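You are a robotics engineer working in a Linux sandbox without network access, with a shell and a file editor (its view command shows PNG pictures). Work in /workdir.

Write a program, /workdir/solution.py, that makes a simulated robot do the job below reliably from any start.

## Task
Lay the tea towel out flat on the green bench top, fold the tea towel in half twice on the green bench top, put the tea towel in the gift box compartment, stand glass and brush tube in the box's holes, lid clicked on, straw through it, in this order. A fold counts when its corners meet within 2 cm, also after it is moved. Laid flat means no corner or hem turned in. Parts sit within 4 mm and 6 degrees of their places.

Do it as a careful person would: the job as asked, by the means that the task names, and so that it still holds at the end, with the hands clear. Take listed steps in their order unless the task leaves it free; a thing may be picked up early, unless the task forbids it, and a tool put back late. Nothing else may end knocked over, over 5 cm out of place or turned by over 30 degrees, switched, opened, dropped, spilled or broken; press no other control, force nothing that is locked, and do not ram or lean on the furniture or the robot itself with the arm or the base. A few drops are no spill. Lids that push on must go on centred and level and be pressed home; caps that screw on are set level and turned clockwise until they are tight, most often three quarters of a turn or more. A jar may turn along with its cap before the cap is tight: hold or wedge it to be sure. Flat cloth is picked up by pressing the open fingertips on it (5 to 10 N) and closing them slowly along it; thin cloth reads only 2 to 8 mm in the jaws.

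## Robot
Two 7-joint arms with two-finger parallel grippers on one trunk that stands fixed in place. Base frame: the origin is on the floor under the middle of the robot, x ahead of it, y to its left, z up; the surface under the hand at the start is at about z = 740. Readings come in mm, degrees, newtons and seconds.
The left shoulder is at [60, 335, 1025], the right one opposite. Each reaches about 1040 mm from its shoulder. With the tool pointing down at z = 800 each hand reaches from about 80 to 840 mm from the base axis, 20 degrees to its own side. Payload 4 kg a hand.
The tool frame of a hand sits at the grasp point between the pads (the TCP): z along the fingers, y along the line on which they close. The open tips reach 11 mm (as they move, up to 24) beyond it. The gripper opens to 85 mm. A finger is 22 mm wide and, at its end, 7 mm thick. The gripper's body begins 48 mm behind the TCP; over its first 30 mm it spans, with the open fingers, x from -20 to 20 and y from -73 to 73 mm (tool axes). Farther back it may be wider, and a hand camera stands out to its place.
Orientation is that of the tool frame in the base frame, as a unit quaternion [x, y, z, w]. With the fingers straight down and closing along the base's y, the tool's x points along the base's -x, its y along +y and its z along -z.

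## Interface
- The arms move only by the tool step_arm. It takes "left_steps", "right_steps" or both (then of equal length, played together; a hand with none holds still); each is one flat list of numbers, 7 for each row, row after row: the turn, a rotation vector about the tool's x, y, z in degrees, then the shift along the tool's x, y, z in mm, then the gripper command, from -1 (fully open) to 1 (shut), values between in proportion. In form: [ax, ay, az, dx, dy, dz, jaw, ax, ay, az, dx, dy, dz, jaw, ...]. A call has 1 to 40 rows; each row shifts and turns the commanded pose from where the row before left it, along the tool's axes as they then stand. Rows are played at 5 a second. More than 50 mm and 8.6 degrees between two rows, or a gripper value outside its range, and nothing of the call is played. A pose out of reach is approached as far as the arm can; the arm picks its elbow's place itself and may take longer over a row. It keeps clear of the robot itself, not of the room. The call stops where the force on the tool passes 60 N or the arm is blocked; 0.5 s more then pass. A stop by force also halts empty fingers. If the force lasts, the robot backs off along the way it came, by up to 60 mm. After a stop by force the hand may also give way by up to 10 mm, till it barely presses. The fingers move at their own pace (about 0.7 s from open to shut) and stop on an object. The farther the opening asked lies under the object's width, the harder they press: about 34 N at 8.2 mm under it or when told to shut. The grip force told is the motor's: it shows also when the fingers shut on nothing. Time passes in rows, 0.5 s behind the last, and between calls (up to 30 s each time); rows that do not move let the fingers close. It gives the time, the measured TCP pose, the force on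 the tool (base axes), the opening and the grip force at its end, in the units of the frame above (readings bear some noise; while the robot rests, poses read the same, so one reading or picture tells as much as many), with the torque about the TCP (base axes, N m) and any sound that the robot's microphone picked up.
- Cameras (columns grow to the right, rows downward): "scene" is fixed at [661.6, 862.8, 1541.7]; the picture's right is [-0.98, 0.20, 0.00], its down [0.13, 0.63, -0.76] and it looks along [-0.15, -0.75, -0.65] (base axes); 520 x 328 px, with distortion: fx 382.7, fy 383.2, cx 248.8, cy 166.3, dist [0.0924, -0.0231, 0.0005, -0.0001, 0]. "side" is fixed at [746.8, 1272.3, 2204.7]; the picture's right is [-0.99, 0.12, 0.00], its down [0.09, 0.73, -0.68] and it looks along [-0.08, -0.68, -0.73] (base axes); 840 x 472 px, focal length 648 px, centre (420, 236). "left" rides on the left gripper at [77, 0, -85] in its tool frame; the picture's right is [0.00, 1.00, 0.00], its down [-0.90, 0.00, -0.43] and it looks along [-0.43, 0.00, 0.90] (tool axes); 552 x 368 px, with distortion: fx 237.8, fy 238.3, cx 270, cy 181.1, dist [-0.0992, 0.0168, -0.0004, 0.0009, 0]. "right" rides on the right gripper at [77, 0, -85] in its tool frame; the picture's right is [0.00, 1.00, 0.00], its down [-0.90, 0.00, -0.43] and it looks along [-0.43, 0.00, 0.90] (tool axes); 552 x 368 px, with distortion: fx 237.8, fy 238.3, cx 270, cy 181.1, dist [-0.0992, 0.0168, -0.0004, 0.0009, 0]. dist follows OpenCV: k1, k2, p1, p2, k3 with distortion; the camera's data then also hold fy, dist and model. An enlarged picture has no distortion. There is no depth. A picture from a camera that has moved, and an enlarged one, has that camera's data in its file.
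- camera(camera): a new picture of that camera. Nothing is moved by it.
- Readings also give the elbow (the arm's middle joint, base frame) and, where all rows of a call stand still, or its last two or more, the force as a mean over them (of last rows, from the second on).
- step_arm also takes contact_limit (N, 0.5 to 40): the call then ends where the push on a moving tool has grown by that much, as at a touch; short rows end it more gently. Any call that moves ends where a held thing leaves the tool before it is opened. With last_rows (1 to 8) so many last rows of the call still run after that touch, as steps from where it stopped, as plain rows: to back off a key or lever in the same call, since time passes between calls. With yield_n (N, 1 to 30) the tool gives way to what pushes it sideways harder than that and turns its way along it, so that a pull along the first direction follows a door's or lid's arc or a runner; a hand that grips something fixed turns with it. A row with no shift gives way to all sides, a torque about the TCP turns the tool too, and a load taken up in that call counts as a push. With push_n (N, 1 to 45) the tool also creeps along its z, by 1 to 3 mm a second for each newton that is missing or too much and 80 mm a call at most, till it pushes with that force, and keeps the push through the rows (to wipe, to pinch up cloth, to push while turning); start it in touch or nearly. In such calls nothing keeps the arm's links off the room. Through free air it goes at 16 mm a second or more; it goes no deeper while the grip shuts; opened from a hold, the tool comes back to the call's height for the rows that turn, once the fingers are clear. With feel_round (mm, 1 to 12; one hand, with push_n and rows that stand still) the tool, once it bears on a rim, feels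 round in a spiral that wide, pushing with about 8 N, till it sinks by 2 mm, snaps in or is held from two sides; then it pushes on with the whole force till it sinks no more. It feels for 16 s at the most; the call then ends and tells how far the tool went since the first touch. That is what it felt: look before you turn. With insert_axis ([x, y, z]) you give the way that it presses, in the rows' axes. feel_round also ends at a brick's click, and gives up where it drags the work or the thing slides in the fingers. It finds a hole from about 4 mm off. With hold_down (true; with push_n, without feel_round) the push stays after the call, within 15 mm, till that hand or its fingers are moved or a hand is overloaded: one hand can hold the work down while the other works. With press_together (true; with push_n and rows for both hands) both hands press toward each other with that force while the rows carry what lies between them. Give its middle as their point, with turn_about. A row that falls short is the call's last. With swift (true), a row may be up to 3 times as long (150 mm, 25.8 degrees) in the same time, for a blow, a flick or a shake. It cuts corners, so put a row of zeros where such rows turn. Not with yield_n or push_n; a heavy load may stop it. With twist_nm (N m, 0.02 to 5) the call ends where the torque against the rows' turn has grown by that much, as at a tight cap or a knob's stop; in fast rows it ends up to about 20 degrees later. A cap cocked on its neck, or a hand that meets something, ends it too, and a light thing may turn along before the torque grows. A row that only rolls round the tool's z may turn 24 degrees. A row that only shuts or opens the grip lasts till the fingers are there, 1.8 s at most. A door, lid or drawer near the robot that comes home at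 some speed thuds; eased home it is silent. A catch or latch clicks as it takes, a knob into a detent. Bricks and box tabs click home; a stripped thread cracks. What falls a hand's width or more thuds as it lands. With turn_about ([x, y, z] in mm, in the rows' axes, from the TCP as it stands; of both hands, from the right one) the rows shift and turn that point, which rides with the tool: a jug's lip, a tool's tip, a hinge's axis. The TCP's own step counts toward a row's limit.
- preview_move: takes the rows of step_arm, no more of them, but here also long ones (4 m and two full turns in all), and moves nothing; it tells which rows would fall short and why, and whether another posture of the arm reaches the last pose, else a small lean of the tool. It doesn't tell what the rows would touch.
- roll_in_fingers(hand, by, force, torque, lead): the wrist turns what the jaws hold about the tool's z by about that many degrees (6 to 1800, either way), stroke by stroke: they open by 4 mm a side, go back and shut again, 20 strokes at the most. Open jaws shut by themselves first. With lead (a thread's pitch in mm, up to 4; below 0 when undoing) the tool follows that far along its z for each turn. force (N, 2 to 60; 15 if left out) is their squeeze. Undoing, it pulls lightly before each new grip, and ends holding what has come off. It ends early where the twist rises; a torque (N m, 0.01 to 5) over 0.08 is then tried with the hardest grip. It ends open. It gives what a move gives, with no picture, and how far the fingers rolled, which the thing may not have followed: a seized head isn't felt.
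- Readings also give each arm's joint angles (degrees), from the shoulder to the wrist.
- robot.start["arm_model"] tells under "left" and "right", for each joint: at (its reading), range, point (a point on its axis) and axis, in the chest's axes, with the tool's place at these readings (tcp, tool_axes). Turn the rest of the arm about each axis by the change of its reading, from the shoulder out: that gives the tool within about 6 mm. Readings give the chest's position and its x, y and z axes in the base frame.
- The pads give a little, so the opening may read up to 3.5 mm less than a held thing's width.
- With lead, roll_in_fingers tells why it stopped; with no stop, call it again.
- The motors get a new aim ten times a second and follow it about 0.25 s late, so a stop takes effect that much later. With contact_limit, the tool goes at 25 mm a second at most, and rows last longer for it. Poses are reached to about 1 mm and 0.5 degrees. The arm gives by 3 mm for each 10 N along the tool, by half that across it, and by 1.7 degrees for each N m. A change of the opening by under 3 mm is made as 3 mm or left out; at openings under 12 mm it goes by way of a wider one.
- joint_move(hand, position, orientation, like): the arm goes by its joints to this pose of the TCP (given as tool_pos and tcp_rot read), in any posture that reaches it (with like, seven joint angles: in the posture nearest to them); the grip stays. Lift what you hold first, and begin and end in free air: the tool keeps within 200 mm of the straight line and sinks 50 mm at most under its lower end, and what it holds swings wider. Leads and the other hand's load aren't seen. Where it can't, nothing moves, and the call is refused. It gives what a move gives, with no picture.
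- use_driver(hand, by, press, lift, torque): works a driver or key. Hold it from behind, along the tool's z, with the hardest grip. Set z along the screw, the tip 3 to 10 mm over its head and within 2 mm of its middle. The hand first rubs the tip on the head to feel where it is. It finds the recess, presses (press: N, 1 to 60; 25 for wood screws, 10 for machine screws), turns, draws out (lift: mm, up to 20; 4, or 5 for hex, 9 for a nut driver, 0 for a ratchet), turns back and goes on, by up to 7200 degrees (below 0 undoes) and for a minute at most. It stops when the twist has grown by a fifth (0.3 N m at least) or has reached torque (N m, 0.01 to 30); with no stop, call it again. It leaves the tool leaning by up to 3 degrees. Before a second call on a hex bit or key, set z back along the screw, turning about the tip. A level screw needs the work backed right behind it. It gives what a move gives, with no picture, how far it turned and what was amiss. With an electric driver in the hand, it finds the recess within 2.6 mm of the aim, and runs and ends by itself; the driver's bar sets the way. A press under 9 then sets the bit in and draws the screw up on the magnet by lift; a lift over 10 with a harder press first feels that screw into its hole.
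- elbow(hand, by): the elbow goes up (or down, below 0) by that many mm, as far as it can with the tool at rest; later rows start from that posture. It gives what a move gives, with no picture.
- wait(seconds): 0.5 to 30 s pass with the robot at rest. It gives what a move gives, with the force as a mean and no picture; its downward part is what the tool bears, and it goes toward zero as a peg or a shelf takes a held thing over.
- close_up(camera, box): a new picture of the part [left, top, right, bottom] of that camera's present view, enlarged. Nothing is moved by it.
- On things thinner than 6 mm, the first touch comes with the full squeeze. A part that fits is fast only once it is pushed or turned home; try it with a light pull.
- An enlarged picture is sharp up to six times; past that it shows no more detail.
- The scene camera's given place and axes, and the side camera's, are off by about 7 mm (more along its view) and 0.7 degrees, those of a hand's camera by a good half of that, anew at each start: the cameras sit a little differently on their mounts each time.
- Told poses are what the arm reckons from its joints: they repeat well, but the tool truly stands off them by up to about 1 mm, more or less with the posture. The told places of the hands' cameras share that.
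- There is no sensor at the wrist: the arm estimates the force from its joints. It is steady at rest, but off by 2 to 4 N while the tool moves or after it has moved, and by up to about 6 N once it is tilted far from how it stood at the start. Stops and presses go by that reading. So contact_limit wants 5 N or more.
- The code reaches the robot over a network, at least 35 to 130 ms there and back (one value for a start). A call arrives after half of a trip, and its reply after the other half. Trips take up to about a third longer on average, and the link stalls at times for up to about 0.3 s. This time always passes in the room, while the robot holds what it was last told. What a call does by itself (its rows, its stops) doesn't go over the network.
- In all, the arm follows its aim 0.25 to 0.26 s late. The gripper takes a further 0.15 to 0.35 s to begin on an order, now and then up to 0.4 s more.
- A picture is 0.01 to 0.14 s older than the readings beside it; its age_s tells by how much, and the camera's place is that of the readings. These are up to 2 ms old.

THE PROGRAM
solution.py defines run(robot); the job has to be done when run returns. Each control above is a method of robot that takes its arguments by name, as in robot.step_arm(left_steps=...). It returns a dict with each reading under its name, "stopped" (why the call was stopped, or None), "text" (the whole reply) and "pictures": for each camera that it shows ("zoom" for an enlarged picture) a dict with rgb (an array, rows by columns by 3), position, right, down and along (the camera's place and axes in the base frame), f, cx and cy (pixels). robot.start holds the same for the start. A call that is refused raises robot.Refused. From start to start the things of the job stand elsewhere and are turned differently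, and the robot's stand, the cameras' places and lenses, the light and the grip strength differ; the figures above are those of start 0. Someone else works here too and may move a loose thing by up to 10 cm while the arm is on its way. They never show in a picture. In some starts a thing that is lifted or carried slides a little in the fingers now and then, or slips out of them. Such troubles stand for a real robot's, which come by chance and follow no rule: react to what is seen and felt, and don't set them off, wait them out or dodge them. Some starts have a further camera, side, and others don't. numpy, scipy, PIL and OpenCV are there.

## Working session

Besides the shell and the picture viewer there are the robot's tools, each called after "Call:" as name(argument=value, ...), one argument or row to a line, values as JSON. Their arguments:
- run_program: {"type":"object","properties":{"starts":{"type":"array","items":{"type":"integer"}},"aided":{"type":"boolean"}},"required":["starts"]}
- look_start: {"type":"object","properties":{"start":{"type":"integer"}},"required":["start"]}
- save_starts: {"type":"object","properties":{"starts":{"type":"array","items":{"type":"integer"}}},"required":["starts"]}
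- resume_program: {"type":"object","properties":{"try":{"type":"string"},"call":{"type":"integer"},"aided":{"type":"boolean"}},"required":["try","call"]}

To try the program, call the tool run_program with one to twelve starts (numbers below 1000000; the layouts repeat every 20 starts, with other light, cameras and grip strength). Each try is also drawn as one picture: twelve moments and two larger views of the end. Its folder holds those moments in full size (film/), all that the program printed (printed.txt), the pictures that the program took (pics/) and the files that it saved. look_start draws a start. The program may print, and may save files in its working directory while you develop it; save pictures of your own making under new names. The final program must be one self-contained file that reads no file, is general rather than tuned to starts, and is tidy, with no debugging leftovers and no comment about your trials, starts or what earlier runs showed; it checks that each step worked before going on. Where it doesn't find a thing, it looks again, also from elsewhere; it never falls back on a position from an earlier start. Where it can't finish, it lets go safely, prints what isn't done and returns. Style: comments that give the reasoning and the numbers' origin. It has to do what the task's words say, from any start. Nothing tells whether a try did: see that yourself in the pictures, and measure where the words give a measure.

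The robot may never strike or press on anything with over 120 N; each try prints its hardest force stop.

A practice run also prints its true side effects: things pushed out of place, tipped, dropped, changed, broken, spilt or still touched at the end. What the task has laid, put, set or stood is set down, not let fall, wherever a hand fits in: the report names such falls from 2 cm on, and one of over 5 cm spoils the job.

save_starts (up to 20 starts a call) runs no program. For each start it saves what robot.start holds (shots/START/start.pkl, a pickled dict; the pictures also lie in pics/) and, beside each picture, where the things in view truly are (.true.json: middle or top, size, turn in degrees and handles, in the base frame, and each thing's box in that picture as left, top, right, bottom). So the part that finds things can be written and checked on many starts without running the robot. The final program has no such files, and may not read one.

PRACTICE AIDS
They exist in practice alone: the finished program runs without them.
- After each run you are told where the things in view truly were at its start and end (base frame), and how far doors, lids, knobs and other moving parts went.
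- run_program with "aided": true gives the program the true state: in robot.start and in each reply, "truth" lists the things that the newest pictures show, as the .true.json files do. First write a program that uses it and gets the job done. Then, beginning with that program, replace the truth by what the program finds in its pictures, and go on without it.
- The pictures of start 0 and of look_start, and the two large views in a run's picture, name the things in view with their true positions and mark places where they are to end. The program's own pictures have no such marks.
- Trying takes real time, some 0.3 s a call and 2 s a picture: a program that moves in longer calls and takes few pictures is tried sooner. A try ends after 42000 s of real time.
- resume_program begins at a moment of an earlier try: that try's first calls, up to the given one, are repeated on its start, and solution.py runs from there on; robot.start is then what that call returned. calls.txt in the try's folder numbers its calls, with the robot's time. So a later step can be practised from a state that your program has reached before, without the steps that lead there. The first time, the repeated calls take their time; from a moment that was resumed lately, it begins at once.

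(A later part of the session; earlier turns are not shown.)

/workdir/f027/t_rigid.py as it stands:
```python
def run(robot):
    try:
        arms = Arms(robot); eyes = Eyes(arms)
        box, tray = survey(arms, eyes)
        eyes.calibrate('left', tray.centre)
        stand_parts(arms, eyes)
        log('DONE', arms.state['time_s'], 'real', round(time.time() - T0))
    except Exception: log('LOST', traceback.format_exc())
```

```bash
cd /workdir; cat f/g_steps.py
```

```text
# ---------------------------------------------------------------- the towel's steps
# The towel is worked on the free part of the bench, to the left of box and tray. The distances in
# the paths follow from its size: it hangs about 500 long from a corner, 270 from a long hem, 122
# from its middle line and 190 from its second crease.

CLAMP_Y = 640  # here the robot's stand leaves room under the bench's edge
FLOOR = BENCH + 4  # of the box
SLANT = heading([LONG, SHORT])  # of the towel's diagonal against its long side


class TowelWork:

    def __init__(self, arms, eyes, box, tray):
        self.arms, self.eyes = arms, eyes
        for place in ((300, 660), (260, 620), (350, 700)):
            arms.move(left=view_aim(place, 1080, 180, 12))
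            CFG['tag'] = 'edge'  #DBG
            self.edge = bench_edge(eyes.ahead())
            if self.edge:
                break
        else:
            raise Failed("the bench's edge was not found")
        self.keep_clear_of(box, tray)
        log('edge', self.edge, 'y0', self.y0)  #DBG

    def keep_clear_of(self, box, tray):
        self.box = box
        self.y0 = max(190, np.vstack([box.corners, tray.corners])[:, 1].max() + 55)  # room for a hand beside them
        self.aside = np.array([self.edge + 150, self.y0 - 280, 1030, -135, 0, 0, 85])  # for the right hand

    def picture(self, centre, height, yaw=180, hand='left', **other):
        """A picture from height over centre. Leaned by 12 degrees, the clear part of the view spans 0.46 times
        the height ahead and back and 0.8 times it to each side. For reach, the hand looks on from further back."""
        for tilt in range(12, 40, 3):
            aim = view_aim(centre + height * np.tan(np.radians(tilt - 12)) * toward(yaw), BENCH + height, yaw, tilt)
            if length(aim[:3] - WRIST_BACK * finger_axis(aim[4:6]) - SHOULDER[hand]) < WRIST_REACH - 15:
                break
        hover(self.arms, {hand: aim, **other})
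        return self.eyes.ahead(hand)

    def look(self, centre, height, z=CLOTH_TOP, overhang=0, **view):
        CFG['tag'] = tag = view.pop('tag')  #DBG
        towel = Towel(self.picture(centre, height, **view), centre, self.edge - overhang, self.box, z)
        t = self.eyes.fresh.get('tea towel'); c = towel.true = t and np.array(t['own_corners'])  #DBG
        log(f'LOOK {NSHOT[0]}', tag, 't', self.arms.state['time_s'], 'real', round(time.time() - T0), towel.seen and ['whole' * towel.whole, round(float(towel.area) / LONG / SHORT, 2), towel.centre.round().tolist(), round(heading(towel.axis)), round(towel.long), round(towel.wide)])  #DBG
        if t: log('     true', c.astype(int).tolist(), 'open', str(t['lies_open']), 'top', t['top_z'], 'sides', [int(length(c[i] - c[(i + 1) % 4])) for i in range(4)], 'diag', int(length(c[0] - c[2])), int(length(c[1] - c[3])))  #DBG
        return towel

    def find(self, near, height=430, **options):
        """The whole towel, seen from about above its middle; looks from higher up and elsewhere if need be."""
        elsewhere = [(near, 540), ((self.edge + 200, 550), 540), ((self.edge + 450, 550), 500), ((self.edge + 300, 100), 540)]
        for place, high in [(near, height)] + elsewhere:
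            towel = self.look(place, high, right=self.aside, **options)
            if towel.seen and not towel.whole:
                towel = self.look(towel.centre, high, **options)
            if towel.seen and towel.whole:
                return towel
        raise Failed('the towel was not found')

    # ------------------------------------------------------------ laying it flat

    def in_reach(self, points):
        """Where the left hand can pinch with its fingers about upright."""
        distance = np.linalg.norm(points - SHOULDER['left'][:2], axis=1)
        return (distance > 260) & (distance < 715) & (points[:, 0] > self.edge + 15)

    def draw_out(self):
        """Lifts the towel that the left hand holds till it hangs free, and drags it down on the bench, away from
        the right hand. Gives the way of the drag."""
        arms = self.arms
        start, end = np.array([self.edge + 130, self.y0 + 10]), np.array([min(self.edge + 490, 725), min(self.y0 + 560, 800)])
        along, here = unit(end - start), arms.tip('left')[:2]
        high = lambda xy: tip_aim('left', xy, 548, 180 + heading(along), lean=30 * unit(xy - SHOULDER['left'][:2]))
        past_the_tray = [high(here), high(np.array([here[0], self.y0 + 60]))] if here[1] < self.y0 else []
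        lead(arms, [arms.lifted('left', BENCH + 150), *past_the_tray, high(start + 12 * along)], 45, rest=3)
        lead(arms, tip_aim('left', end, 28, 180 + heading(along)), 38)
        return along

    def loosen(self, xy, level):
        """Undoes folds: a pinch on top takes only the uppermost layer, and the others fall open under it."""
        take(self.arms, lambda more: {'left': Pinch(xy, xy, 180 + heading(xy - SHOULDER['left'][:2]), 52 + 8 * more, level)})
        self.draw_out()
        set_down(self.arms, 'left')

    def open_up(self, towel, enough):
        """Draws the towel out by a corner. If it comes to lie longer than enough, its tail is the opposite corner,
        and from these two it is laid open with its length along y. Tells whether it came to that."""
        arms = self.arms
        tip, way = towel.tongue(self.in_reach)
        # The corner has to point to the camera's side, which leads in the drag; else the cloth wraps round the fingers.
        middle = 180 + heading(tip - SHOULDER['left'][:2])  # of the wrist's range
        yaw = np.clip(nearest(180 + heading(way), middle), middle - 155, middle + 155)
        take(arms, lambda more: {'left': tip_pinch(tip, way, yaw, more)})
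        along = self.draw_out()
        held = arms.tip('left')[:2]
        towel = self.look(held - 450 * along, 330, yaw=heading(along) - 180, hand='right', tag='tail')
        tail = towel.farthest(-along) if towel.seen else held
        log('LONG', round(length(tail - held)), tail)  #DBG
        if length(tail - held) < enough:
            set_down(arms, 'left')
            return False
        # The right hand leans here and bears only on its fingertips' rear edges, so it takes hold further in.
        way = unit(towel.pointing(tail) + unit(tail - held))
        take(arms, lambda more: {'right': tip_pinch(tail - 7 * way, way, nearest(heading(way), -125, 180), more)})

        # Hung from its diagonal and laid toward the robot, the towel shows its other corners as two peaks.
        line = Line(arms)
        span = min(464, line.span + 12)
        y = min(self.y0 + 20 + span / 2, 790 - span / 2)
        line.go([[KEEP, KEEP, 110, KEEP, KEEP, 0], [self.edge + 430, y, 270, 90, span, 0]], 40, rest=2)
        line.go([[self.edge + 95, y, 16, 90, span, 0]], 32)
        set_down(arms, 'left')
        held = arms.tip('right')[:2]
        towel = self.look((self.edge + 210, y + 30), 430, tag='diag')
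        # The peak that shares a long hem with the held corner is the point farthest along that hem's heading.
        ring = [point for point in (towel.outline if towel.seen else []) if 345 < length(point - held) < 435]
        if not ring:
            raise Failed('no third corner was found')
        corner = max(ring, key=lambda point: point @ toward(25))
        along = unit(held - corner)
        log('THIRD', corner, round(length(held - corner)), towel.true is not None and (towel.true[:, :2] - corner)[np.argmin(np.linalg.norm(towel.true[:, :2] - corner, axis=1))])  #DBG
        take(arms, lambda more: {'left': hem_pinch(corner, along, -left_of(along), 240, more)})
        self.lay(Line(arms), 1, LONG - 63)
        return True

    def lay(self, line, way, span):
        """Lets the towel hang from a long hem and drags it down on the bench, away from the robot (way 1) or toward it."""
        at = lambda x, height: [self.edge + x, self.y0 + LONG / 2, height, 90, span, 0]
        if way > 0:  # over the bench's edge, which turns the lower hem back
            line.go([[KEEP, KEEP, 130, KEEP, KEEP, 0], at(75, 317), at(-30, 307), at(-30, 217)], 38, rest=3)
            line.go([at(65, 202), at(320, 14)], 26)
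        else:
            line.go([[KEEP, KEEP, 130, KEEP, KEEP, 0], at(470, 325)], 40, rest=4)
            line.go([at(450, 280), at(95, 14)], 26)
        # The hands go on as they open, so that the pinched hem unrolls ahead.
        line.let_go([(2 * way, 0, 0, 24), (12 * way, 0, 24, 48), (24 * way, 0, 48, 72), (36 * way, 0, 72, 72),
                     (38 * way, 0, 72, 72), (40 * way, 0, 72, 72), (40 * way, 20, 72, 72), (40 * way, 65, 72, 72)])

    def lay_again(self, right, left, way):
        """Takes the long hem between two corners; way is 1 for the far hem and -1 for the near one."""
        along = unit(left - right)
        take(self.arms, lambda more: {'right': hem_pinch(right, along, way * left_of(along), -90, more),
                                      'left': hem_pinch(left, -along, way * left_of(along), 270, more)})
        line = Line(self.arms)
        self.lay(line, way, line.span - 1)

    def smooth(self, corners):
        """Dragged by the far hem, the towel is unrolled by the bench where it is turned under at the near one."""
        right, left = corners[0] + [-45, 55], corners[3] + [-35, -70]
        yaw = heading(right - SHOULDER['right'][:2]) - 180
        slide(self.arms, {'right': [[*right, yaw], [*(right + 55 * X), yaw]], 'left': [[*left, 180], [*(left + 55 * X), 180]]}, -0.5)

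    def lay_flat(self):
        """Gives the flat towel's corners: right far, right near, left near, left far."""
        near, enough, touch_ups = (self.edge + 210, 450), 468, []
        for _ in range(CFG['loops']):
            towel = self.find(near, tag='state')
            near, share = (self.edge + 200, self.y0 + LONG / 2), towel.area / (LONG * SHORT)
            corners = towel.corners(Y)
            patches = np.array([towel.corner_patch(corner) for corner in corners])
            sides = np.linalg.norm(corners - np.roll(corners, -1, axis=0), axis=1)  # right, near, left, far
            skew = length(corners[0] - corners[2]) - length(corners[1] - corners[3])
            log('STATE', round(share, 2), 'patches', patches.astype(int).tolist(), 'sides', sides.astype(int).tolist(), 'skew', round(skew), touch_ups)  #DBG
            square_on = abs(towel.axis[1]) > 0.85
            near_hem, far_hem = min(patches[1:3]) * (sides[1] > LONG - 30), min(patches[[0, 3]]) * (sides[3] > LONG - 30)
            # A flat corner's patch shows 400 to 570 square mm.
            flat = share > 0.97 and patches.min() > 340 and min(sides[[0, 2]]) > SHORT - 12
            if square_on and share > 0.96 and 'ironed' not in touch_ups:
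                iron(self.arms, towel.frame(Y))
                touch_ups.append('ironed')
                continue
            if square_on and flat and abs(skew) < 20:
                return corners
            if square_on and share > 0.93 and far_hem > 340 and not flat and 'smoothed' not in touch_ups:
                self.smooth(corners)
                touch_ups.append('smoothed')
                continue
            touch_ups = []
            if share < 0.6 and towel.area > 0.88 * towel.long * towel.wide:
                self.loosen(towel.centre, 2)
                near = (self.edge + 350, 620)
            elif share < 0.7 or not square_on or max(sides[[1, 3]]) < LONG - 30:
                if not self.open_up(towel, enough):
                    near, enough = (self.edge + 350, 600), max(enough - 10, 440)
            elif near_hem >= far_hem:
                self.lay_again(corners[1], corners[2], -1)
            else:
                self.lay_again(corners[0], corners[3], 1)
        raise Failed('the towel does not lie flat')

    # ------------------------------------------------------------ folding

    def fold_once(self, corners):
        """Lifts the towel by its middle line, so that its halves hang together, and drags them over the bench's
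        edge, which keeps their corners from turning in."""
        right, left = corners[:2].mean(0), corners[2:].mean(0)
        along = unit(left - right)
        across = heading(corners[0] - corners[1] + corners[3] - corners[2])
        spots = {'right': (right + 22 * along, across - 90), 'left': (left - 22 * along, across + 270)}
        take(self.arms, lambda more: {hand: Pinch(at, at, yaw, 46) for hand, (at, yaw) in spots.items()})
        line = Line(self.arms)
        y, tilt = self.y0 + LONG / 2, CFG['tilt']
        at = lambda x, height, tilt: [self.edge + x, y, height, 90, line.span - 2, -tilt]
        line.go([[KEEP, KEEP, 160, KEEP, line.span - 2, 0], at(20, 160, 0), at(-34, 155, 0)], 36, rest=3)
        line.go([at(-34, 75, 12), at(40, 55, 25), at(120, 35, tilt), at(190, 20, tilt), at(215, 12, tilt)], 20)
        if tilt > 25:
            line.let_go([(0, 0, 0, 26)] + [(0.57 * up, 0.82 * up, 26, 26) for up in (2, 6, 20, 45, 85)])
        else:
            line.let_go([(2, 0, 0, 24), (12, 0, 24, 30), (24, 2, 30, 30), (38, 6, 30, 30), (45, 25, 30, 30), (45, 70, 30, 30)])
        strip = self.find((self.edge + 160, y), 380, tag='fold1')
        k = strip.corners(Y); log('FOLD1', tilt, round(strip.long), round(strip.wide), [round(length(k[i] - k[i - 1])) for i in range(4)], 'patches', [int(strip.corner_patch(q)) for q in k[1:3]], strip.true is not None and sorted(np.round(a - b).tolist() for i, a in enumerate(strip.true) for b in strip.true[:i] if length(a - b) < 150))  #DBG
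        if strip.long > LONG + 30 or strip.wide > SHORT / 2 + 25:
            raise Failed('the first fold is askew')
        return strip

    def at_edge(self, x, z):
        """The folded towel where it lies before the place for taking it, about x ahead."""
        towel = self.look((x, CLAMP_Y), 400, z, overhang=50, yaw=250, right=self.aside, tag='end')
        return towel if towel.seen and towel.whole else self.find((x, CLAMP_Y), z=z, overhang=50, tag='end')

    def strip_to_edge(self, strip):
        """Slides the strip round, its hems to the left, and on till 24 mm of it stand out over the bench's edge.
        Gives the left corner of that end."""
        yaw = nearest(heading(strip.axis), 90, 180) + 90
        slide(self.arms, {'left': [[*strip.centre, yaw], [self.edge + 290, CLAMP_Y - 20, 90]]}, 0.5)
        x, ends = self.edge + 290, [self.edge + 20, self.edge - 24]  # the first pull also straightens it
        for attempt in range(5):
            strip = self.at_edge(x, CLOTH_TOP)
            corners = strip.corners(X)[:2]
            axis = rectangle(strip.outline[strip.outline[:, 0] < corners[:, 0].min() + 230])[1]
            middle, along, end = corners.mean(0), toward(nearest(heading(axis), 0, 90)), ends[min(attempt, 1)]
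            log('  end', corners.round().tolist(), 'along', heading(along))  #DBG
            # An end that droops seems to reach only just beyond the edge.
            if attempt > 1 and end - 8 < middle[0] < self.edge and abs(middle[1] - CLAMP_Y) < 30:
                return corners[1]
            slide(self.arms, {'left': [[*(middle + 55 * along), 180 + heading(along)], [end + 55, CLAMP_Y, 180]]}, 0.5)
            x = end + LONG / 2
        raise Failed("the towel could not be slid to the bench's edge")

    def fold_again(self, strip):
        """A pinch would shift the layers. So one end of the strip is taken where it stands out over the
        bench's edge, and laid over on the other end."""
        arms, edge = self.arms, self.edge
        beside = 62  # from the hems to the fingers; nearer to them, the corners flop over
        at = np.array([edge - 6, self.strip_to_edge(strip)[1] - beside])
        clamp(arms, at)
        held = lambda xy, height, tilt: tip_aim('left', xy, height, 270, lean=tilt * X)
        arc = lambda keys: [held(at + ahead * X, height, tilt) for ahead, height, tilt in between(keys, 3)]
        # First back, which draws the other end within reach of a hand that points toward the robot.
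        lead(arms, arc([(0, 8, 57), (-64, 60, 55), (-142, 100, 50), (-85, 170, 20), (-10, 165, 0), (95, 110, -12)]), 30, rest=2)
        CFG['tag'] = 'far'  #DBG
        rest = Towel(self.eyes.close(at + 215 * X, BENCH + 7, 125), at + 215 * X, at[0] + 175, z=BENCH + 7)
        if not rest.seen:
            raise Failed("the strip's other end was not found")
        corner = rest.farthest(X + Y)
        end = rest.outline[abs(rest.outline[:, 1] - corner[1] + 35) < 25, 0].max()
        goal = np.array([end - 26, corner[1] - beside])  # the flap in the jaws lands 26 mm beyond them
        log('  far', corner, end, 'goal', goal, np.array(self.eyes.fresh.get('tea towel', {}).get('own_corners', 0)).astype(int).tolist())  #DBG
        # The flap has to fall forward, so the hand leans as far as its wrist can follow while it draws out.
        wrist = lambda tilt: length([*(goal + 26 * X), BENCH + 20] - (WRIST_BACK + 24) * finger_axis(-tilt * X) - SHOULDER['left'])
        tilt = next((tilt for tilt in range(46, 25, -1) if wrist(tilt) < 712), 25)
        lead(arms, arc([(95, 110, -12), (150, 50, -tilt)]), 30)
        lead(arms, held(goal, 10, -tilt), 14)
        CFG['tag'] = 'f2over'; self.eyes.close(arms.tip('left')[:2], 750, 130); log('     over', tilt, arms.tip('left'), np.array(self.eyes.fresh.get('tea towel', {}).get('own_corners', 0)).astype(int).tolist(), [int(q) for q in arms.state['left_joint angles']])  #DBG
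        unclamp(arms)
        stack = self.find(corner - [105, 70], 330, z=BENCH + 10, tag='fold2')
        self.report('FOLD2 %d %d patch %d' % (stack.long, stack.wide, stack.corner_patch(stack.corners(X)[2])), stack.true)  #DBG
        CFG['tag'] = 'f2corner'; self.eyes.close(stack.corners(X)[2], 748, 70)  #DBG
        if stack.long > LONG / 2 + 25 or stack.wide > SHORT / 2 + 25:
            raise Failed('the second fold is askew')
        return stack

    def peek(self, tag):  #DBG
        CFG['tag'] = tag; self.eyes.close(self.arms.tip('left')[:2], self.arms.tip('left')[2], 110); t = self.eyes.fresh.get('tea towel')  #DBG
        self.report(tag.upper() + ' w %.1f' % self.arms.opening('left'), t and np.array(t['own_corners']))  #DBG

    def report(self, tag, c):  #DBG
        log(tag, c is not None and ['max', round(max(length(a - b) for a in c for b in c)), 'xy', round(max(length((a - b)[:2]) for a in c for b in c)), (c - [*c[:, :2].mean(0), 740]).round().astype(int).tolist()])  #DBG

    # ------------------------------------------------------------ into the box

    def corners_to_edge(self, stack):
        """Slides the stack round till its four corners stand out over the bench's edge by 34 mm, its diagonal
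        square to that. Gives their place, and the stack's middle as it lies from there along and across the stack."""
        turn = 180 - SLANT - nearest(heading(stack.axis), 0, 180)
        slide(self.arms, {'left': [[*stack.centre, 190 - turn / 2], [self.edge + 155, CLAMP_Y, 190 + turn / 2]]}, CFG['low'])
        for attempt in range(4):
            stack = self.at_edge(self.edge + (100 if attempt else 155), BENCH + 8)
            along = toward(nearest(heading(stack.axis), -SLANT, 180))
            corner = stack.corners(along)[0]
            self.report('STACK %s %d %d %d' % (corner.round(), heading(along), stack.long, stack.wide), stack.true)  #DBG
            if attempt and -42 < corner[0] - self.edge < -12 and abs(corner[1] - CLAMP_Y) < 30:
                return corner
            offset = 85 * along + 70 * left_of(along)
            goal = [self.edge - 34, CLAMP_Y] + turned(offset, -SLANT - heading(along))
            slide(self.arms, {'left': [[*(corner + offset), 180 + heading(along)], [*goal, 180 - SLANT]]}, CFG['low'])
        raise Failed("the towel could not be slid to the bench's edge")

    def put_in_box(self, stack):
        """Takes the stack by its four corners, which keeps them together, and drags it down into the compartment."""
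        arms = self.arms
        at = np.array([self.edge - 6, self.corners_to_edge(stack)[1]])
        hangs = np.hypot(LONG, SHORT) / 2 - 28
        clamp(arms, at)
        self.peek('clamped')  #DBG
        rise = [(0, 8, 57), (-4, 120, 35), (66, hangs + 90, 10)]
        lead(arms, [tip_aim('left', at + ahead * X, height, 270, lean=tilt * X) for ahead, height, tilt in between(rise, 3)], 40)
        self.keep_clear_of(*survey(arms, self.eyes, 'right'))
        arms.move(right=PARKED)
        # The stack can go in two ways round and either side up: the best has the fingers point away from the shoulder.
        middle, outward = self.box.compartment, heading(self.box.compartment - SHOULDER['left'][:2])
        along, side = min(((nearest(heading(self.box.axis) + sign * 90, outward), side) for sign in (1, -1) for side in (1, -1)),
                          key=lambda choice: abs(choice[0] + choice[1] * SLANT - outward))
        way, yaw = toward(along + side * SLANT), along + side * (SLANT + 90) + 180
        end = middle + 22 * toward(along) - (hangs - 28) / 2 * way  # off the middle, to leave the hand some room
        log('  carry', 'way', heading(way), 'side', side, 'yaw', yaw, 'end', end)  #DBG
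        over = lambda ahead, height, tilt: tip_aim('left', end + ahead * way, height, yaw, lean=tilt * way)
        beside_box = tip_aim('left', np.array([end[0], self.y0 + 100]), hangs + 110, (270 + yaw) / 2)
        lead(arms, [beside_box, over(100, hangs + 110, 10), over(hangs + 45, hangs + 85, 10), over(hangs + 45, hangs + 10, 10)], 40, rest=3)
        self.peek('hang')  #DBG
        keys = [(hangs + 45, hangs + 10, 10), (hangs - 20, hangs + 5, 10), (hangs * 0.55, hangs * 0.55, 22), (25, 38, 33), (0, 18, 33)]
        lead(arms, [over(*key) for key in between(keys, 3)], 22)
        self.peek('laid'); log('  laid', [int(q) for q in arms.state['left_joint angles']], arms.force('left'))  #DBG
        unclamp(arms)
        stripes = self.stripes_in_box()
        c = np.array(self.eyes.fresh['tea towel']['own_corners']) if 'tea towel' in self.eyes.fresh else None; self.report('BOX', c)  #DBG
        if c is not None: log('     in frame', [np.round(turned(k[:2] - c[:, :2].mean(0), -heading(way))).astype(int).tolist() for k in c], 'corner', np.round(turned(c[:, :2].mean(0) - middle, -along)), 'centre', np.round(turned(self.eyes.fresh['tea towel']['centre'][:2] - middle, -along)), 'top', self.eyes.fresh['tea towel']['top_z'], len(stripes) and np.round(rectangle(stripes)[2:]))  #DBG
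        CFG['tag'] = 'boxcorner'; self.eyes.close(end - 20 * way, 752, 70)  #DBG
        if not len(stripes):
            raise Failed('the towel is not in the box')

    def stripes_in_box(self):
        """The points in and close round the compartment that show the towel's red stripes, if there are any to speak of."""
        grid = square(self.box.compartment, 200, 1.)
        CFG['tag'] = 'box'  #DBG
        yaw = 180 + heading(self.box.compartment - SHOULDER['left'][:2])
        red = is_red(self.picture(self.box.compartment, 400, yaw).colour(grid, FLOOR + 8))
        offsets = grid - self.box.compartment
        red &= (abs(offsets @ self.box.axis) < 125) & (abs(offsets @ left_of(self.box.axis)) < 165)
        return grid[red & (red.sum() > 300)]

    # ------------------------------------------------------------ starting afresh

    def lay_down(self):
        """Lays the towel on the free bench if a hand still holds it, and brings both hands up."""
        arms = self.arms
        holder = next((hand for hand in HANDS if holds(arms, hand)), None)
        rests = {'left': np.array([self.edge + 200, 780, 1050, 180, 0, 0, 85]), 'right': np.array(PARKED, float)}
        for hand in HANDS:
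            if hand != holder:
                arms.move(may_stop=True, **{hand: arms.shifted(hand, opening=max(34, arms.aim[hand][6]))})
                hover(arms, {hand: rests[hand]})
        if holder:
            at = lambda x, y, height: tip_aim(holder, np.array([self.edge + x, self.y0 + y]), height, 225 if holder == 'left' else -135)
            arms.move(may_stop=True, speed=38, **{holder: [arms.lifted(holder, arms.aim[holder][2] + 80), at(170, 110, 480), at(300, 210, 30)]})
            set_down(arms, holder)
            hover(arms, {holder: rests[holder]})

    def take_out_of_box(self):
        self.keep_clear_of(*survey(self.arms, self.eyes))
        stripes = self.stripes_in_box()
        if len(stripes):
            offset = turned(rectangle(stripes)[0] - self.box.compartment, -heading(self.box.axis))
            self.loosen(self.box.compartment + turned(offset.clip([-40, -65], [40, 65]), heading(self.box.axis)), 7)


def pack_towel(arms, eyes, box, tray):
    """Whatever step fails, the towel is put down and begun anew."""
    work = TowelWork(arms, eyes, box, tray)
    for attempt in range(CFG['tries']):
        try:
            if attempt:
                work.take_out_of_box()
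            return work.put_in_box(work.fold_again(work.fold_once(work.lay_flat())))
        except Failed as error:
            log('FAILED', error, [l.strip() for l in traceback.format_exc().split('\n') if ', in ' in l][1:])  #DBG
            trouble = error
            work.lay_down()
    raise trouble
```

```bash
cd /workdir; cat f/h_rigid.py f/t_full.py f/t_exp2.py f/t_rigid.py f/build.sh
```

```text
# ---------------------------------------------------------------- glass, tube, lid and straw
# The left hand takes every part leaned by CAMERA_TILT. That adds 130 mm to its reach, and its camera
# looks straight down on the part in the jaws and on the place ahead. In the tray the fingers point
# from the lid's end to the tube's, which keeps the hand's body off the tall straw. The parts are
# round, so the hand may turn about the vertical on the way.

# top: the feature on its top; tall and wide: its size; home: its usual place along the tray. The
# jaws come with the opening gap and take it depth below its top, ahead mm beyond the TCP. Its foot
# is carried at the height travels, enters the feature place and comes to rest at the height rests.
Part = namedtuple('Part', 'top tall wide home gap depth ahead travels place rests')
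GLASS_STANDING = GLASS._replace(z=FLOOR + 112)
LID_ON = LID._replace(z=GLASS_STANDING.z + 9)
GLASS_PART = Part(GLASS, 112, 56, -18, 80, 30, 0, 820, BIG_HOLE, FLOOR)  # taken under its shoulder
TUBE_PART = Part(TUBE, 112, 21, 108, 42, 16, 0, 915, SMALL_HOLE, FLOOR)  # travels over the straw
LID_PART = Part(LID, 17, 55, -100, 68, 6, 15.5, 885, GLASS_STANDING, GLASS_STANDING.z - 8)  # by the pads' ends
STRAW_PART = Part(STRAW, 155, 8, 52, 30, 7, 0, 893, LID_ON, FLOOR + 5)  # little of it stands out of the lid


def leaned(point, way, opening=KEEP):
    return np.array([*point, 180 + heading(way), *(CAMERA_TILT * way), opening])


def way_at(xy):
    """The way for the fingers to point at a place in the box: to the right as in the tray, which keeps the
    wrist from folding over the shoulder, and only as far outward as the reach at the straw's height asks."""
    outward = heading(xy - SHOULDER['left'][:2])
    for angle in np.linspace(min(outward, -80), outward, 20):
        if length([*xy, 1045] - WRIST_BACK * finger_axis(CAMERA_TILT * toward(angle)) - SHOULDER['left']) < 660:
            break
    return toward(angle)


def look_down(arms, eyes, thing, near, way):
    """Looks at a feature from close above; if it is not there, searches as far round as it may have been moved."""
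    low = max(thing.z + 165, 1030)
    for height, reach in ((low, 45), (1130, 150), (low, 45), (1200, 220), (low, 45)):
        aim = view_aim(near - 12 * way, height, 180 + heading(way), opening=KEEP)
        arms.move(left=[arms.shifted('left', dz=max(0, 940 - arms.aim['left'][2])), np.r_[aim[:2], max(aim[2], 940), aim[3:]], aim])
        CFG['tag'] = 'down'  #DBG
        sight = find_round(eyes.close(near, thing.z, reach + thing.radius), thing, near, reach)
        if sight and height == low:
            return sight
        near = sight.xy if sight else near
    raise Failed(thing.name + ' was not found')


def pick(arms, eyes, part, near, way):
    """Takes a part with the fingers pointing along way and lifts it straight out. Gives the aim it was taken at."""
    for _ in range(4):
        near = look_down(arms, eyes, part.top, near, way).xy
        grip = leaned([*near, part.top.z - part.depth] - part.ahead * finger_axis(CAMERA_TILT * way), way, part.gap)
        over = grip + [0, 0, part.depth + 32, 0, 0, 0, 0]
        arms.move(left=over, speed=30)
        CFG['tag'] = 'over'  #DBG
        sight = find_round(eyes.close(near, part.top.z, 20 + part.top.radius), part.top, near, 4, share=0.45)
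        log('pick', part.top.name, near, sight and np.r_[sight.xy - near, sight.z], [t['centre'][:2] for n, t in eyes.fresh.items() if n.split()[-1] == part.top.name.split()[-1]])  #DBG
        if not sight or length(sight.xy - near) > 3:
            continue  # moved since the look
        if not arms.move(left=grip, speed=8, contact_limit=10, may_stop=True):
            arms.move(left=arms.shifted('left', opening=0), rest=2)
            log('  grip', arms.opening('left'), arms.state['left_grasp_force'], arms.force('left'), [int(q) for q in arms.state['left_joint angles']])  #DBG
            if abs(arms.opening('left') - part.wide + 1) < 3.5:
                lift = part.travels - (part.top.z - part.tall)
                arms.move(left=[arms.shifted('left', dz=30), arms.shifted('left', dz=lift)], speed=[12, 35])
                return grip
        arms.move(left=[arms.shifted('left', opening=part.gap), over], speed=20)
    raise Failed(part.top.name + ' could not be gripped')


def foot_in_hand(arms, eyes, part):
    """Where the middle of the held part's foot is, from the TCP."""
    if arms.opening('left') < part.wide - 6:
        raise Failed(part.top.name + ' slipped out of the fingers')
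    tcp = arms.position('left')
    top = tcp + part.ahead * finger_axis(arms.aim['left'][4:6]) + [0, 0, part.depth]
    CFG['tag'] = 'hand'  #DBG
    if part is STRAW_PART: eyes.close(top[:2], top[2], 40); log('  straw', [(np.array(t['centre']) - top + [0, 0, part.tall / 2], t['tilt']) for n, t in eyes.fresh.items() if n.split()[-1] == 'straw'])  #DBG
    if part is not STRAW_PART:  # its dark bore does not show between the dark fingers
        picture = eyes.close(top[:2], top[2], 22 + part.top.radius)
        for z in top[2] - np.array([0, 5, 10, 16]):
            sight = find_round(picture, part.top, top[:2], 12, z, share=0.4)
            if sight:
                true_z = z if part is TUBE_PART else sight.z  # the cap is too small to tell its distance
                seen = np.array([*picture.place(picture.pixel(sight.xy, z), true_z), true_z])
                log('  in hand', seen - top, 'w', arms.opening('left'), [(np.round(np.array(t['centre']) - top + [0, 0, part.tall / 2], 1).tolist(), t['tilt']) for n, t in eyes.fresh.items() if n.split()[-1] == part.top.name.split()[-1]])  #DBG
                # This look is good to 3 mm and the grip to 1 mm: so it counts only if the part has slid.
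                top = seen if length(seen - top) > 4 else top
                break
        else: log('  in hand: not seen')  #DBG
    return top - [0, 0, part.tall] - tcp


def lower(arms, z, foot):
    """Lowers the held part until it touches or its foot is at height z; gives the foot's height."""
    arms.move(left=arms.shifted('left', dz=z - foot[2] - arms.aim['left'][2]), speed=5, contact_limit=8, may_stop=True)
    log('  lowered', arms.position('left') + foot, 'to', z, arms.force('left'))  #DBG
    return arms.position('left')[2] + foot[2]


def set_in(arms, eyes, part, near):
    """Carries the held part to its place and lowers it in until it rests. Gives the place, or None if the
    part does not go in; it is then still held, at its travelling height."""
    place = part.place
    for attempt in range(3):
        way = way_at(near)
        height = part.travels + part.tall - part.depth
        for search in (25, 150):
            # From this far back the held part does not hide the place.
            arms.move(left=leaned([*(near - (42 + place.radius) * way), height], way), speed=35)
            CFG['tag'] = 'place'  #DBG
            sight = find_round(eyes.close(near, place.z, search + place.radius), place, near, search)
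            if sight:
                break
            height += 50
        if not sight:
            return None
        log('set', part.top.name, sight.xy, 'moved', sight.xy - near, 'z', sight.z, [int(q) for q in arms.state['left_joint angles']])  #DBG
        moved, near = length(sight.xy - near), sight.xy
        if moved > 25:
            continue  # look at it squarely first
        foot = foot_in_hand(arms, eyes, part)
        at = lambda z: leaned([*near, z] - foot, way)
        arms.move(left=[at(part.travels), at(place.z + 20)], speed=30)
        foot = foot_in_hand(arms, eyes, part)
        arms.move(left=at(place.z + 16), speed=10)
        entered = (place.z + part.rests) / 2
        if lower(arms, part.rests - 4, foot) > entered:
            down = arms.rotation('left').inv().apply([0, 0, -1]).tolist()
            arms.move(left=arms.shifted('left'), rest=2, push_n=10, feel_round=4 + 3 * attempt, insert_axis=down, may_stop=True)
            log('  felt', arms.position('left') + foot - [*near, 0], arms.force('left'))  #DBG
            if lower(arms, part.rests - 4, foot) > entered:
                arms.move(left=arms.shifted('left', dz=part.travels - place.z), speed=20)
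                continue
        arms.move(left=[arms.shifted('left', opening=part.gap), arms.shifted('left', dz=part.depth + 45)], speed=15)
        return near
    return None


def stand(arms, eyes, part, tray, near):
    """Takes a part from the tray to its place, checks it there and gives where it stands."""
    grip = pick(arms, eyes, part, tray.centre + part.home * tray.axis, tray.axis)
    lifted = arms.aim['left'].copy()
    place = set_in(arms, eyes, part, near)
    if place is None:
        arms.move(left=[lifted, np.r_[grip[:2], grip[2] + 40, lifted[3:]]], speed=30)
        arms.move(left=np.r_[grip[:6], 0], speed=5, contact_limit=8, may_stop=True)
        arms.move(left=[arms.shifted('left', opening=part.gap), arms.shifted('left', dz=120)], speed=20)
        raise Failed(part.top.name + ' did not go into its place and was put back')
    top = part.top._replace(z=part.rests + part.tall)
    if part is STRAW_PART:
        # Seen from aside, the straw's grey top stands against the orange lid, clear of the bore.
        arms.move(left=view_aim(place - 50 * way_at(place), top.z + 175, 180 + heading(way_at(place))))
        CFG['tag'] = 'straw'  #DBG
        orange = is_orange(eyes.close(place, top.z, 40).colour(square(place, 2, 0.5), top.z)).mean()
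        log('CHECK straw', orange, [(t['centre'], t['tilt']) for n, t in eyes.fresh.items() if n.split()[-1] == 'straw'])  #DBG
        if orange > 0.7:
            raise Failed('the straw does not stand in the lid')
        return place
    sight = look_down(arms, eyes, top, place, way_at(place))
    log('CHECK', part.top.name, sight.xy - place, sight.z, [(t['centre'], t['tilt']) for n, t in eyes.fresh.items() if n.split()[-1] == part.top.name.split()[-1]])  #DBG
    if part is not TUBE_PART and sight.z > top.z + 8:
        raise Failed(top.name + ' stands too high')
    return sight.xy


def snapped(arms):
    return 'snap' in arms.heard or 'click' in arms.heard


def press_lid(arms, eyes, xy):
    """Presses the lid with both fingertips, one on each side of its bore, until it clicks."""
    way = unit(xy - SHOULDER['left'][:2])
    lean = lean_to_reach('left', np.array([*xy, LID_ON.z + 50]), reach=650)
    # If the hand leans, the tips' lowest edges go on the lid's diameter, so that it is pressed level.
    sine = np.sin(np.radians(length(lean)))
    edge = tip_length(26) * finger_axis(lean) - (10 * np.array([*way, sine]) if sine > 0.02 else 0)
    at = lambda z: [*([*xy, z] - edge), 180 + heading(way), *lean, 26]
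    arms.move(left=[at(LID_ON.z + 45), at(LID_ON.z + 14)], speed=25)
    arms.move(left=at(LID_ON.z - 5), speed=3, contact_limit=6, may_stop=True)
    log('  touch', arms.position('left') + edge - [*xy, 0], arms.force('left'), lean)  #DBG
    down = arms.rotation('left').inv().apply([0, 0, -1]).tolist()
    for force in (15, 25, 35, 45):
        if not snapped(arms):
            arms.move(left=arms.shifted('left'), rest=8, push_n=force, insert_axis=down, may_stop=True)
            log('  press', force, arms.position('left') + edge - [*xy, 0], arms.force('left'))  #DBG
    arms.move(left=at(LID_ON.z + 50), speed=20)
    s = look_down(arms, eyes, LID_ON, xy, way_at(xy)); log('CHECK lid', s.xy - xy, s.z, eyes.fresh.get('dark gift lid', {}).get('foot_top_z'))  #DBG


def stand_parts(arms, eyes):
    box, tray = survey(arms, eyes)
    glass = stand(arms, eyes, GLASS_PART, tray, box.big)
    stand(arms, eyes, TUBE_PART, tray, box.small)
    arms.heard = ''
    glass = stand(arms, eyes, LID_PART, tray, glass)
    for _ in range(2):
        if not snapped(arms):
            press_lid(arms, eyes, glass)
    log('LID', snapped(arms))  #DBG
    stand(arms, eyes, STRAW_PART, tray, glass)


def prepare(arms, eyes):
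    """Finds box and tray and learns both cameras' mounts, once more if something was moved meanwhile."""
    box, tray = survey(arms, eyes)
    for hand in HANDS:
        for attempt in range(3):
            if attempt:
                box, tray = survey(arms, eyes)
            if hand == 'right':
                arms.move(left=[420, 450, 1080, 180, 0, 0, 85])
            if eyes.calibrate(hand, tray.centre):
                break
    arms.move(right=PARKED)
    return box, tray


def run(robot):
    try:
        arms = Arms(robot); eyes = Eyes(arms)
        box, tray = prepare(arms, eyes)
        k = int(abs(box.compartment[0] * 7 + tray.centre[1] * 3))
        CFG.update(tries=3, flap=26, force=k % 6 == 0); log(CFG)
        pack_towel(arms, eyes, box, tray)
        log('TOWEL DONE', arms.state['time_s'], 'real', round(time.time() - T0))
        stand_parts(arms, eyes)
        log('DONE', arms.state['time_s'], 'real', round(time.time() - T0))
    except Exception: log('LOST', traceback.format_exc())
def prepare(arms, eyes):
    box, tray = survey(arms, eyes)
    for hand in HANDS:
        if hand == 'right':
            arms.move(left=[420, 450, 1080, 180, 0, 0, 85])
        eyes.calibrate(hand, tray.centre)
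    arms.move(right=PARKED)
    return box, tray


def run(robot):
    try:
        arms = Arms(robot); eyes = Eyes(arms)
        box, tray = prepare(arms, eyes)
        k = int(abs(box.compartment[0] * 7 + tray.centre[1] * 3))
        work = TowelWork(arms, eyes, box, tray)
        for cycle in range(2):
            CFG.update(loops=9, tilt=(35, 15)[(k + cycle) % 2], low=1.5); log('CYCLE', cycle, CFG)
            try:
                if cycle: work.take_out_of_box()
                work.put_in_box(work.fold_again(work.fold_once(work.lay_flat())))
            except Failed as error:
                log('FAILED', error, [l.strip().split(', in ')[1] for l in traceback.format_exc().split('\n') if ', in ' in l][1:])
                work.lay_down()
            log('END', arms.state['time_s'], 'real', round(time.time() - T0))
            if time.time() - T0 > 3600: break
    except Exception: log('LOST', traceback.format_exc())
def run(robot):
    try:
        arms = Arms(robot); eyes = Eyes(arms)
        box, tray = survey(arms, eyes)
        log('CAL', eyes.calibrate('left', tray.centre))
        stand_parts(arms, eyes)
        log('DONE', arms.state['time_s'], 'real', round(time.time() - T0))
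    except Exception: log('LOST', traceback.format_exc())
#!/bin/bash
# usage: build.sh tail [python lines]
cd /workdir/f; (cat [a-s]_*.py $1.py; echo "$2") > ../solution.py; python3 -m py_compile ../solution.py
```

```bash
cd /workdir; cat dev/diagstat.py; echo -----; cat dev/dryc.py; echo -----; cat dev/lp.py; echo ----; cat dev/fake.py; echo ----; cat dev/kin.py; echo; cat dev/showl.py
```

```text
import glob,re,sys
for d in sorted(glob.glob('runs/02[4-9]_start*')+glob.glob('runs/03*_start*')):
    try: L=open(d+'/log.txt').read().split('\n')
    except: continue
    for i,l in enumerate(L):
        m=re.match(r'LOOK (\d+) diag',l)
        if m:
            long=[x for x in L[:i] if x.startswith('LONG')][-1].split()[1]
            third=next((x for x in L[i:i+4] if x.startswith('THIRD')),'')
            pin=next((x for x in L[i:i+8] if 'PINCH left' in x),'')
            st=next((x for x in L[i:] if x.startswith('STATE') or x.startswith('FAILED')),'')
            t=L[i+1]
            print(d[5:],m.group(1),'LONG',long,'|',re.sub(r'.*sides','',t),'|',third[6:].split(']',1)[-1],'| w',pin.split()[-1:],'|',st[:60])
-----
"""dry run of the cloth steps: scripted towel shapes, IK reach check"""
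import os,sys; os.makedirs('/tmp/dry',exist_ok=True); os.chdir('/tmp/dry')
exec(open('/workdir/dev/lp.py').read())
sys.path.insert(0,'/workdir/dev'); import fake
L=int(sys.argv[1]); R=fake.Fake(L); T=R.T; XE=T['green bench top']['top'][0]-405
if len(sys.argv)>2: log=lambda *a:None
K=np.array(T['gift box compartment']['top'][:2]); ax=unit(K-T['gift box']['centre'][:2]); ins=K-145*ax
box=Box(ins,ins,ax,ins,K,corners_of(ins+109*ax,ax,300,290)); tc=np.array(T['narrow parts tray']['centre'][:2]); tray=Tray(tc,-Y,corners_of(tc,-Y,280,95))
survey=lambda a,e,h='left':(a.move(**{'right':PARKED,h:view_aim(LOOKOUTS[0],1280,165 if h=='left' else -195)}),(box,tray))[1]
cnt={}
def shape(tag):
    n=cnt[tag]=cnt.get(tag,0)+1; y=work.y0+217 if tag!='edge' else 0
    if tag=='edge': return (900,900),0,10,10
    if tag=='state': return ((XE+180,450),30,250,120) if n==1 else ((XE+200,y),92,435,290)
    if tag=='tail':
        t=arms.tip('left')[:2]; return t-240*toward(55),55,480,70
    if tag=='diag': return (XE+140,y),90,400,150
    if tag=='fold1': return (XE+150,y),91,435,141
    if tag=='end': return ([XE+290,XE+237,XE+194,XE+155,XE+96][n-1],640),2 if n<4 else -33,435 if n<4 else 217,141
    if tag in('far','f2over','hang'): return (XE+80,640),1,300,141
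    if tag=='fold2': return (XE+122,640),1,217,141
    return K,heading(left_of(ax)),217,141
def close_up(camera,box):
    p,Rr=R.p[camera]; c,s=toward(25.5); A=Rr.apply([[0,1,0],[-c,0,-s],[-s,0,c]]); k=552/(box[2]-box[0])
    d=dict(position=p+Rr.apply(CAMERA),right=A[0],down=A[1],along=A[2],f=238*k,cx=(270-box[0])*k,cy=(181-box[1])*k)
    H=int((box[3]-box[1])*k); P=Picture(d).place(np.stack(np.meshgrid(np.arange(552)+.5,np.arange(H)+.5),-1),742)
    m,a,l,w=shape(CFG.get('tag')); u,v=np.abs((P-m)@toward(a)),np.abs((P-m)@toward(a+90))
    im=np.where((P[...,0]>XE)[...,None],BENCH_COLOUR,[50,52,55]); on=(u<l/2)&(v<w/2); im[on]=200
    im[on&((abs(l/2-u-30)<3)|(abs(w/2-v-23)<4))]=[150,55,55]; d['rgb']=im.astype(np.uint8)
    return dict(pictures={'zoom':d})
R.close_up=close_up; R.camera=lambda camera:close_up(camera,[0,0,552,368]); R.st['stopped']=None; R.st['text']=''
CFG.update(loops=9,tilt=int(os.environ.get('TILT',35)),low=1.5)
arms=Arms(R); eyes=Eyes(arms); survey(arms,eyes); work=TowelWork(arms,eyes,box,tray)
c=work.lay_flat(); work.smooth(c); work.lay_again(c[1],c[2],-1); work.lay_again(c[0],c[3],1)
work.put_in_box(work.fold_again(work.fold_once(c))); print('-- out'); work.lay_down(); work.take_out_of_box()
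for h in HANDS:
    print('-- slip',h); take(arms,lambda m:{'right':hem_pinch(c[0],Y,-X,-90,0),'left':hem_pinch(c[3],-Y,-X,270,0)}); Line(arms).go([[XE-30,work.y0+217,217,90,380,0]],38); R.st[('left' if h=='right' else 'right')+'_gripper_width']=0; arms.state=dict(R.st); work.lay_down()
print('done',R.st['time_s'])
-----
import pickle,sys,glob
exec(''.join(open(f).read() for f in sorted(glob.glob('/workdir/f/[a-s]_*.py'))))
np.set_printoptions(suppress=True,precision=1,linewidth=200)
log=print
def load(f):
    d=pickle.load(open(f[:-4]+'.pkl','rb')); d['data']['rgb']=cv2.imread(f[:-4]+'.png')[...,::-1]
    return Picture(d['data'],d['mount'],d['gain']),d
----
"""dry run: checks rows and reach with the kinematic model; truth is static"""
import sys, pickle, json, numpy as np
sys.path.insert(0,'/workdir/dev'); sys.path.insert(0,'/workdir')
from kin import *
class Fake:
    class Refused(Exception): pass
    def __init__(s,i,things=None):
        s.start=pickle.load(open(f'/workdir/shots/{i}/start.pkl','rb')); T={}
        for c in s.start['pictures']:
            for t in json.load(open(f'/workdir/shots/{i}/pics/000_{c}.true.json'))['things']: T[t['name']]=t
        s.start['truth']=list(T.values()); s.T=T; s.st=dict(s.start)
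        s.p={h:(np.array(s.st[h+'_tool_pos']),Rot.from_quat(s.st[h+'_tcp_rot'])) for h in('left','right')}
    def step_arm(s,**k):
        for h in s.p:
            if h+'_steps' in k:
                R_=np.reshape(k[h+'_steps'],(-1,7)); assert len(R_)<=40; p,R=s.p[h]; q=np.array(s.st[h+'_joint angles'])
                for i,r in enumerate(R_):
                    assert np.linalg.norm(r[:3])<=8.6 and np.linalg.norm(r[3:6])<=50,r
                    p=p+R.apply(r[3:6]); R=R*Rot.from_rotvec(r[:3],degrees=True)
                    if i%4==3 or i==len(R_)-1:
                        q,e=ik(h,p,R,q)
                        if e>2: print('unreachable',h,p.round(),e.round(),q.round())
                s.st[h+'_gripper_width']=max(3,(1-R_[-1][6])*42.5)
                s.p[h]=p,R; s.st[h+'_tool_pos']=p.round(1).tolist(); s.st[h+'_tcp_rot']=R.as_quat().tolist(); s.st[h+'_joint angles']=q.tolist()
        s.st['time_s']+=len(R_)*.2+.6
        return dict(s.st)
    def joint_move(s,hand,position,orientation,like):
        R=Rot.from_quat(orientation); q,e=ik(hand,np.array(position,float),R,np.array(S['arm_model'][hand]['at']))
        s.p[hand]=np.array(position,float),R; s.st[hand+'_tool_pos']=list(position); s.st[hand+'_tcp_rot']=list(orientation); s.st[hand+'_joint angles']=q.tolist(); print('JOINT MOVE',hand,q.round())
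        return dict(s.st)
    def camera(s,**k):
        s.T['tea towel']['own_corners']=s.seq.pop(0) if s.seq else s.T['tea towel']['own_corners']
        return dict(s.st)
    def close_up(s,**k): return dict(s.st)
----
import numpy as np, pickle
from scipy.spatial.transform import Rotation as Rot
from scipy.optimize import least_squares
S=pickle.load(open('/workdir/shots/0/start.pkl','rb'))
CH=np.array(S['chest position'])
def fk(h,q,pts=False):
    m=S['arm_model'][h]; R=np.eye(3); t=np.zeros(3); P=[]
    for a,p,ax,qi in zip(m['at'],m['point'],m['axis'],q):
        p=np.array(p); ax=np.array(ax)/np.linalg.norm(ax)
        P.append(R@p+t+CH)
        r=Rot.from_rotvec(ax*np.radians(qi-a)).as_matrix()
        t=t+R@(p-r@p); R=R@r
    out=R@np.array(m['tcp'])+t+CH, Rot.from_matrix(R@np.array(m['tool_axes']).T)
    return (*out,np.array(P)) if pts else out
def ik(h,p,R,q0):
    rg=np.array(S['arm_model'][h]['range'])
    q0=np.clip(q0,rg[:,0]+.1,rg[:,1]-.1)
    def f(q):
        a,B,P=fk(h,q,True)
        return np.r_[a-p,3*(B.inv()*R).as_rotvec(degrees=True),0.03*(q-q0),0.001*(1500-P[3][2])]
    s=least_squares(f,q0,bounds=(rg[:,0],rg[:,1]),max_nfev=40)
    return s.x,np.linalg.norm(s.fun[:6])
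if __name__=='__main__':
    for h,q,p in [('left',[-120.4,31.2,-139.6,92.1,48.3,35.0,154.1],[521.7,421.8,1447.3]),('right',[-45.9,89.2,-84.9,102.1,-44.6,45.0,128.4],[519.7,-100.5,1149.9])]:
        print(fk(h,q)[0],p)
    def orient(yaw,az=0,lean=0):
        a=np.radians(az)
        return Rot.from_rotvec(np.radians(lean)*np.array([np.sin(a),-np.cos(a),0]))*Rot.from_euler('z',yaw,degrees=True)*Rot.from_quat([0,1,0,0])
    def run(h,W):
        q=np.array(S['arm_model'][h]['at']); prev=np.r_[S[h+'_tool_pos'],0,0,0]
        for w in W:
            w=np.array(w,float)
            for k in np.linspace(0,1,9)[1:]:
                u=prev+(w-prev)*k; u[4]=w[4] if w[5] else prev[4]
                q,e=ik(h,u[:3],orient(*u[3:]),q)
            prev=w; print(h,w,'err %.1f'%e,q.round(),fk(h,q,True)[2][3].round())
    run('left',[[450,450,1000,180,0,25],[500,520,764,220,0,0],[400,330,1300,270,0,30],[430,800,790,270,0,0],[650,800,1020,270,0,0],[300,800,770,270,0,0],[550,680,764,270,0,0],[660,730,1060,270,0,0],[290,730,764,270,0,0],[290,600,764,270,0,0],[400,300,764,270,0,0]])
    run('right',[[400,100,1000,-90,90,20],[400,330,764,-90,90,25],[650,330,1020,-90,90,50],[300,330,770,-90,90,20],[660,325,1060,-90,90,50],[580,325,764,-90,90,35],[430,325,900,-90,90,35],[290,325,764,-90,90,35]])

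exec(open('/workdir/dev/ttowel.py').read())
# usage: showl.py out cols files...  : top views with outline and true corners
ims=[]
for f in sys.argv[3:]:
    p,d=load(f); tr=d['truth'].get('tea towel'); c=np.array(tr['own_corners']) if tr else []
    import os; cen=np.array(eval(os.environ.get("CEN","[480.,540.]")),float)
    g=square(cen,330,1.5); im=np.nan_to_num(p.colour(g,743)).clip(0,255).astype(np.uint8)[...,::-1].copy()
    ix=lambda q:tuple(int(v) for v in np.round((g[0,0]-np.array(q[:2]))/1.5)[::-1])
    for q in c: cv2.circle(im,ix(q),4,(0,255,0),1)
    cv2.putText(im,f.split('start')[1][:-4],(3,14),0,0.45,(0,255,255),1); ims.append(im)
n=int(sys.argv[2]); ims+=[np.zeros_like(ims[0])]*(-len(ims)%n)
cv2.imwrite(sys.argv[1],np.vstack([np.hstack(ims[i:i+n]) for i in range(0,len(ims),n)]))
```

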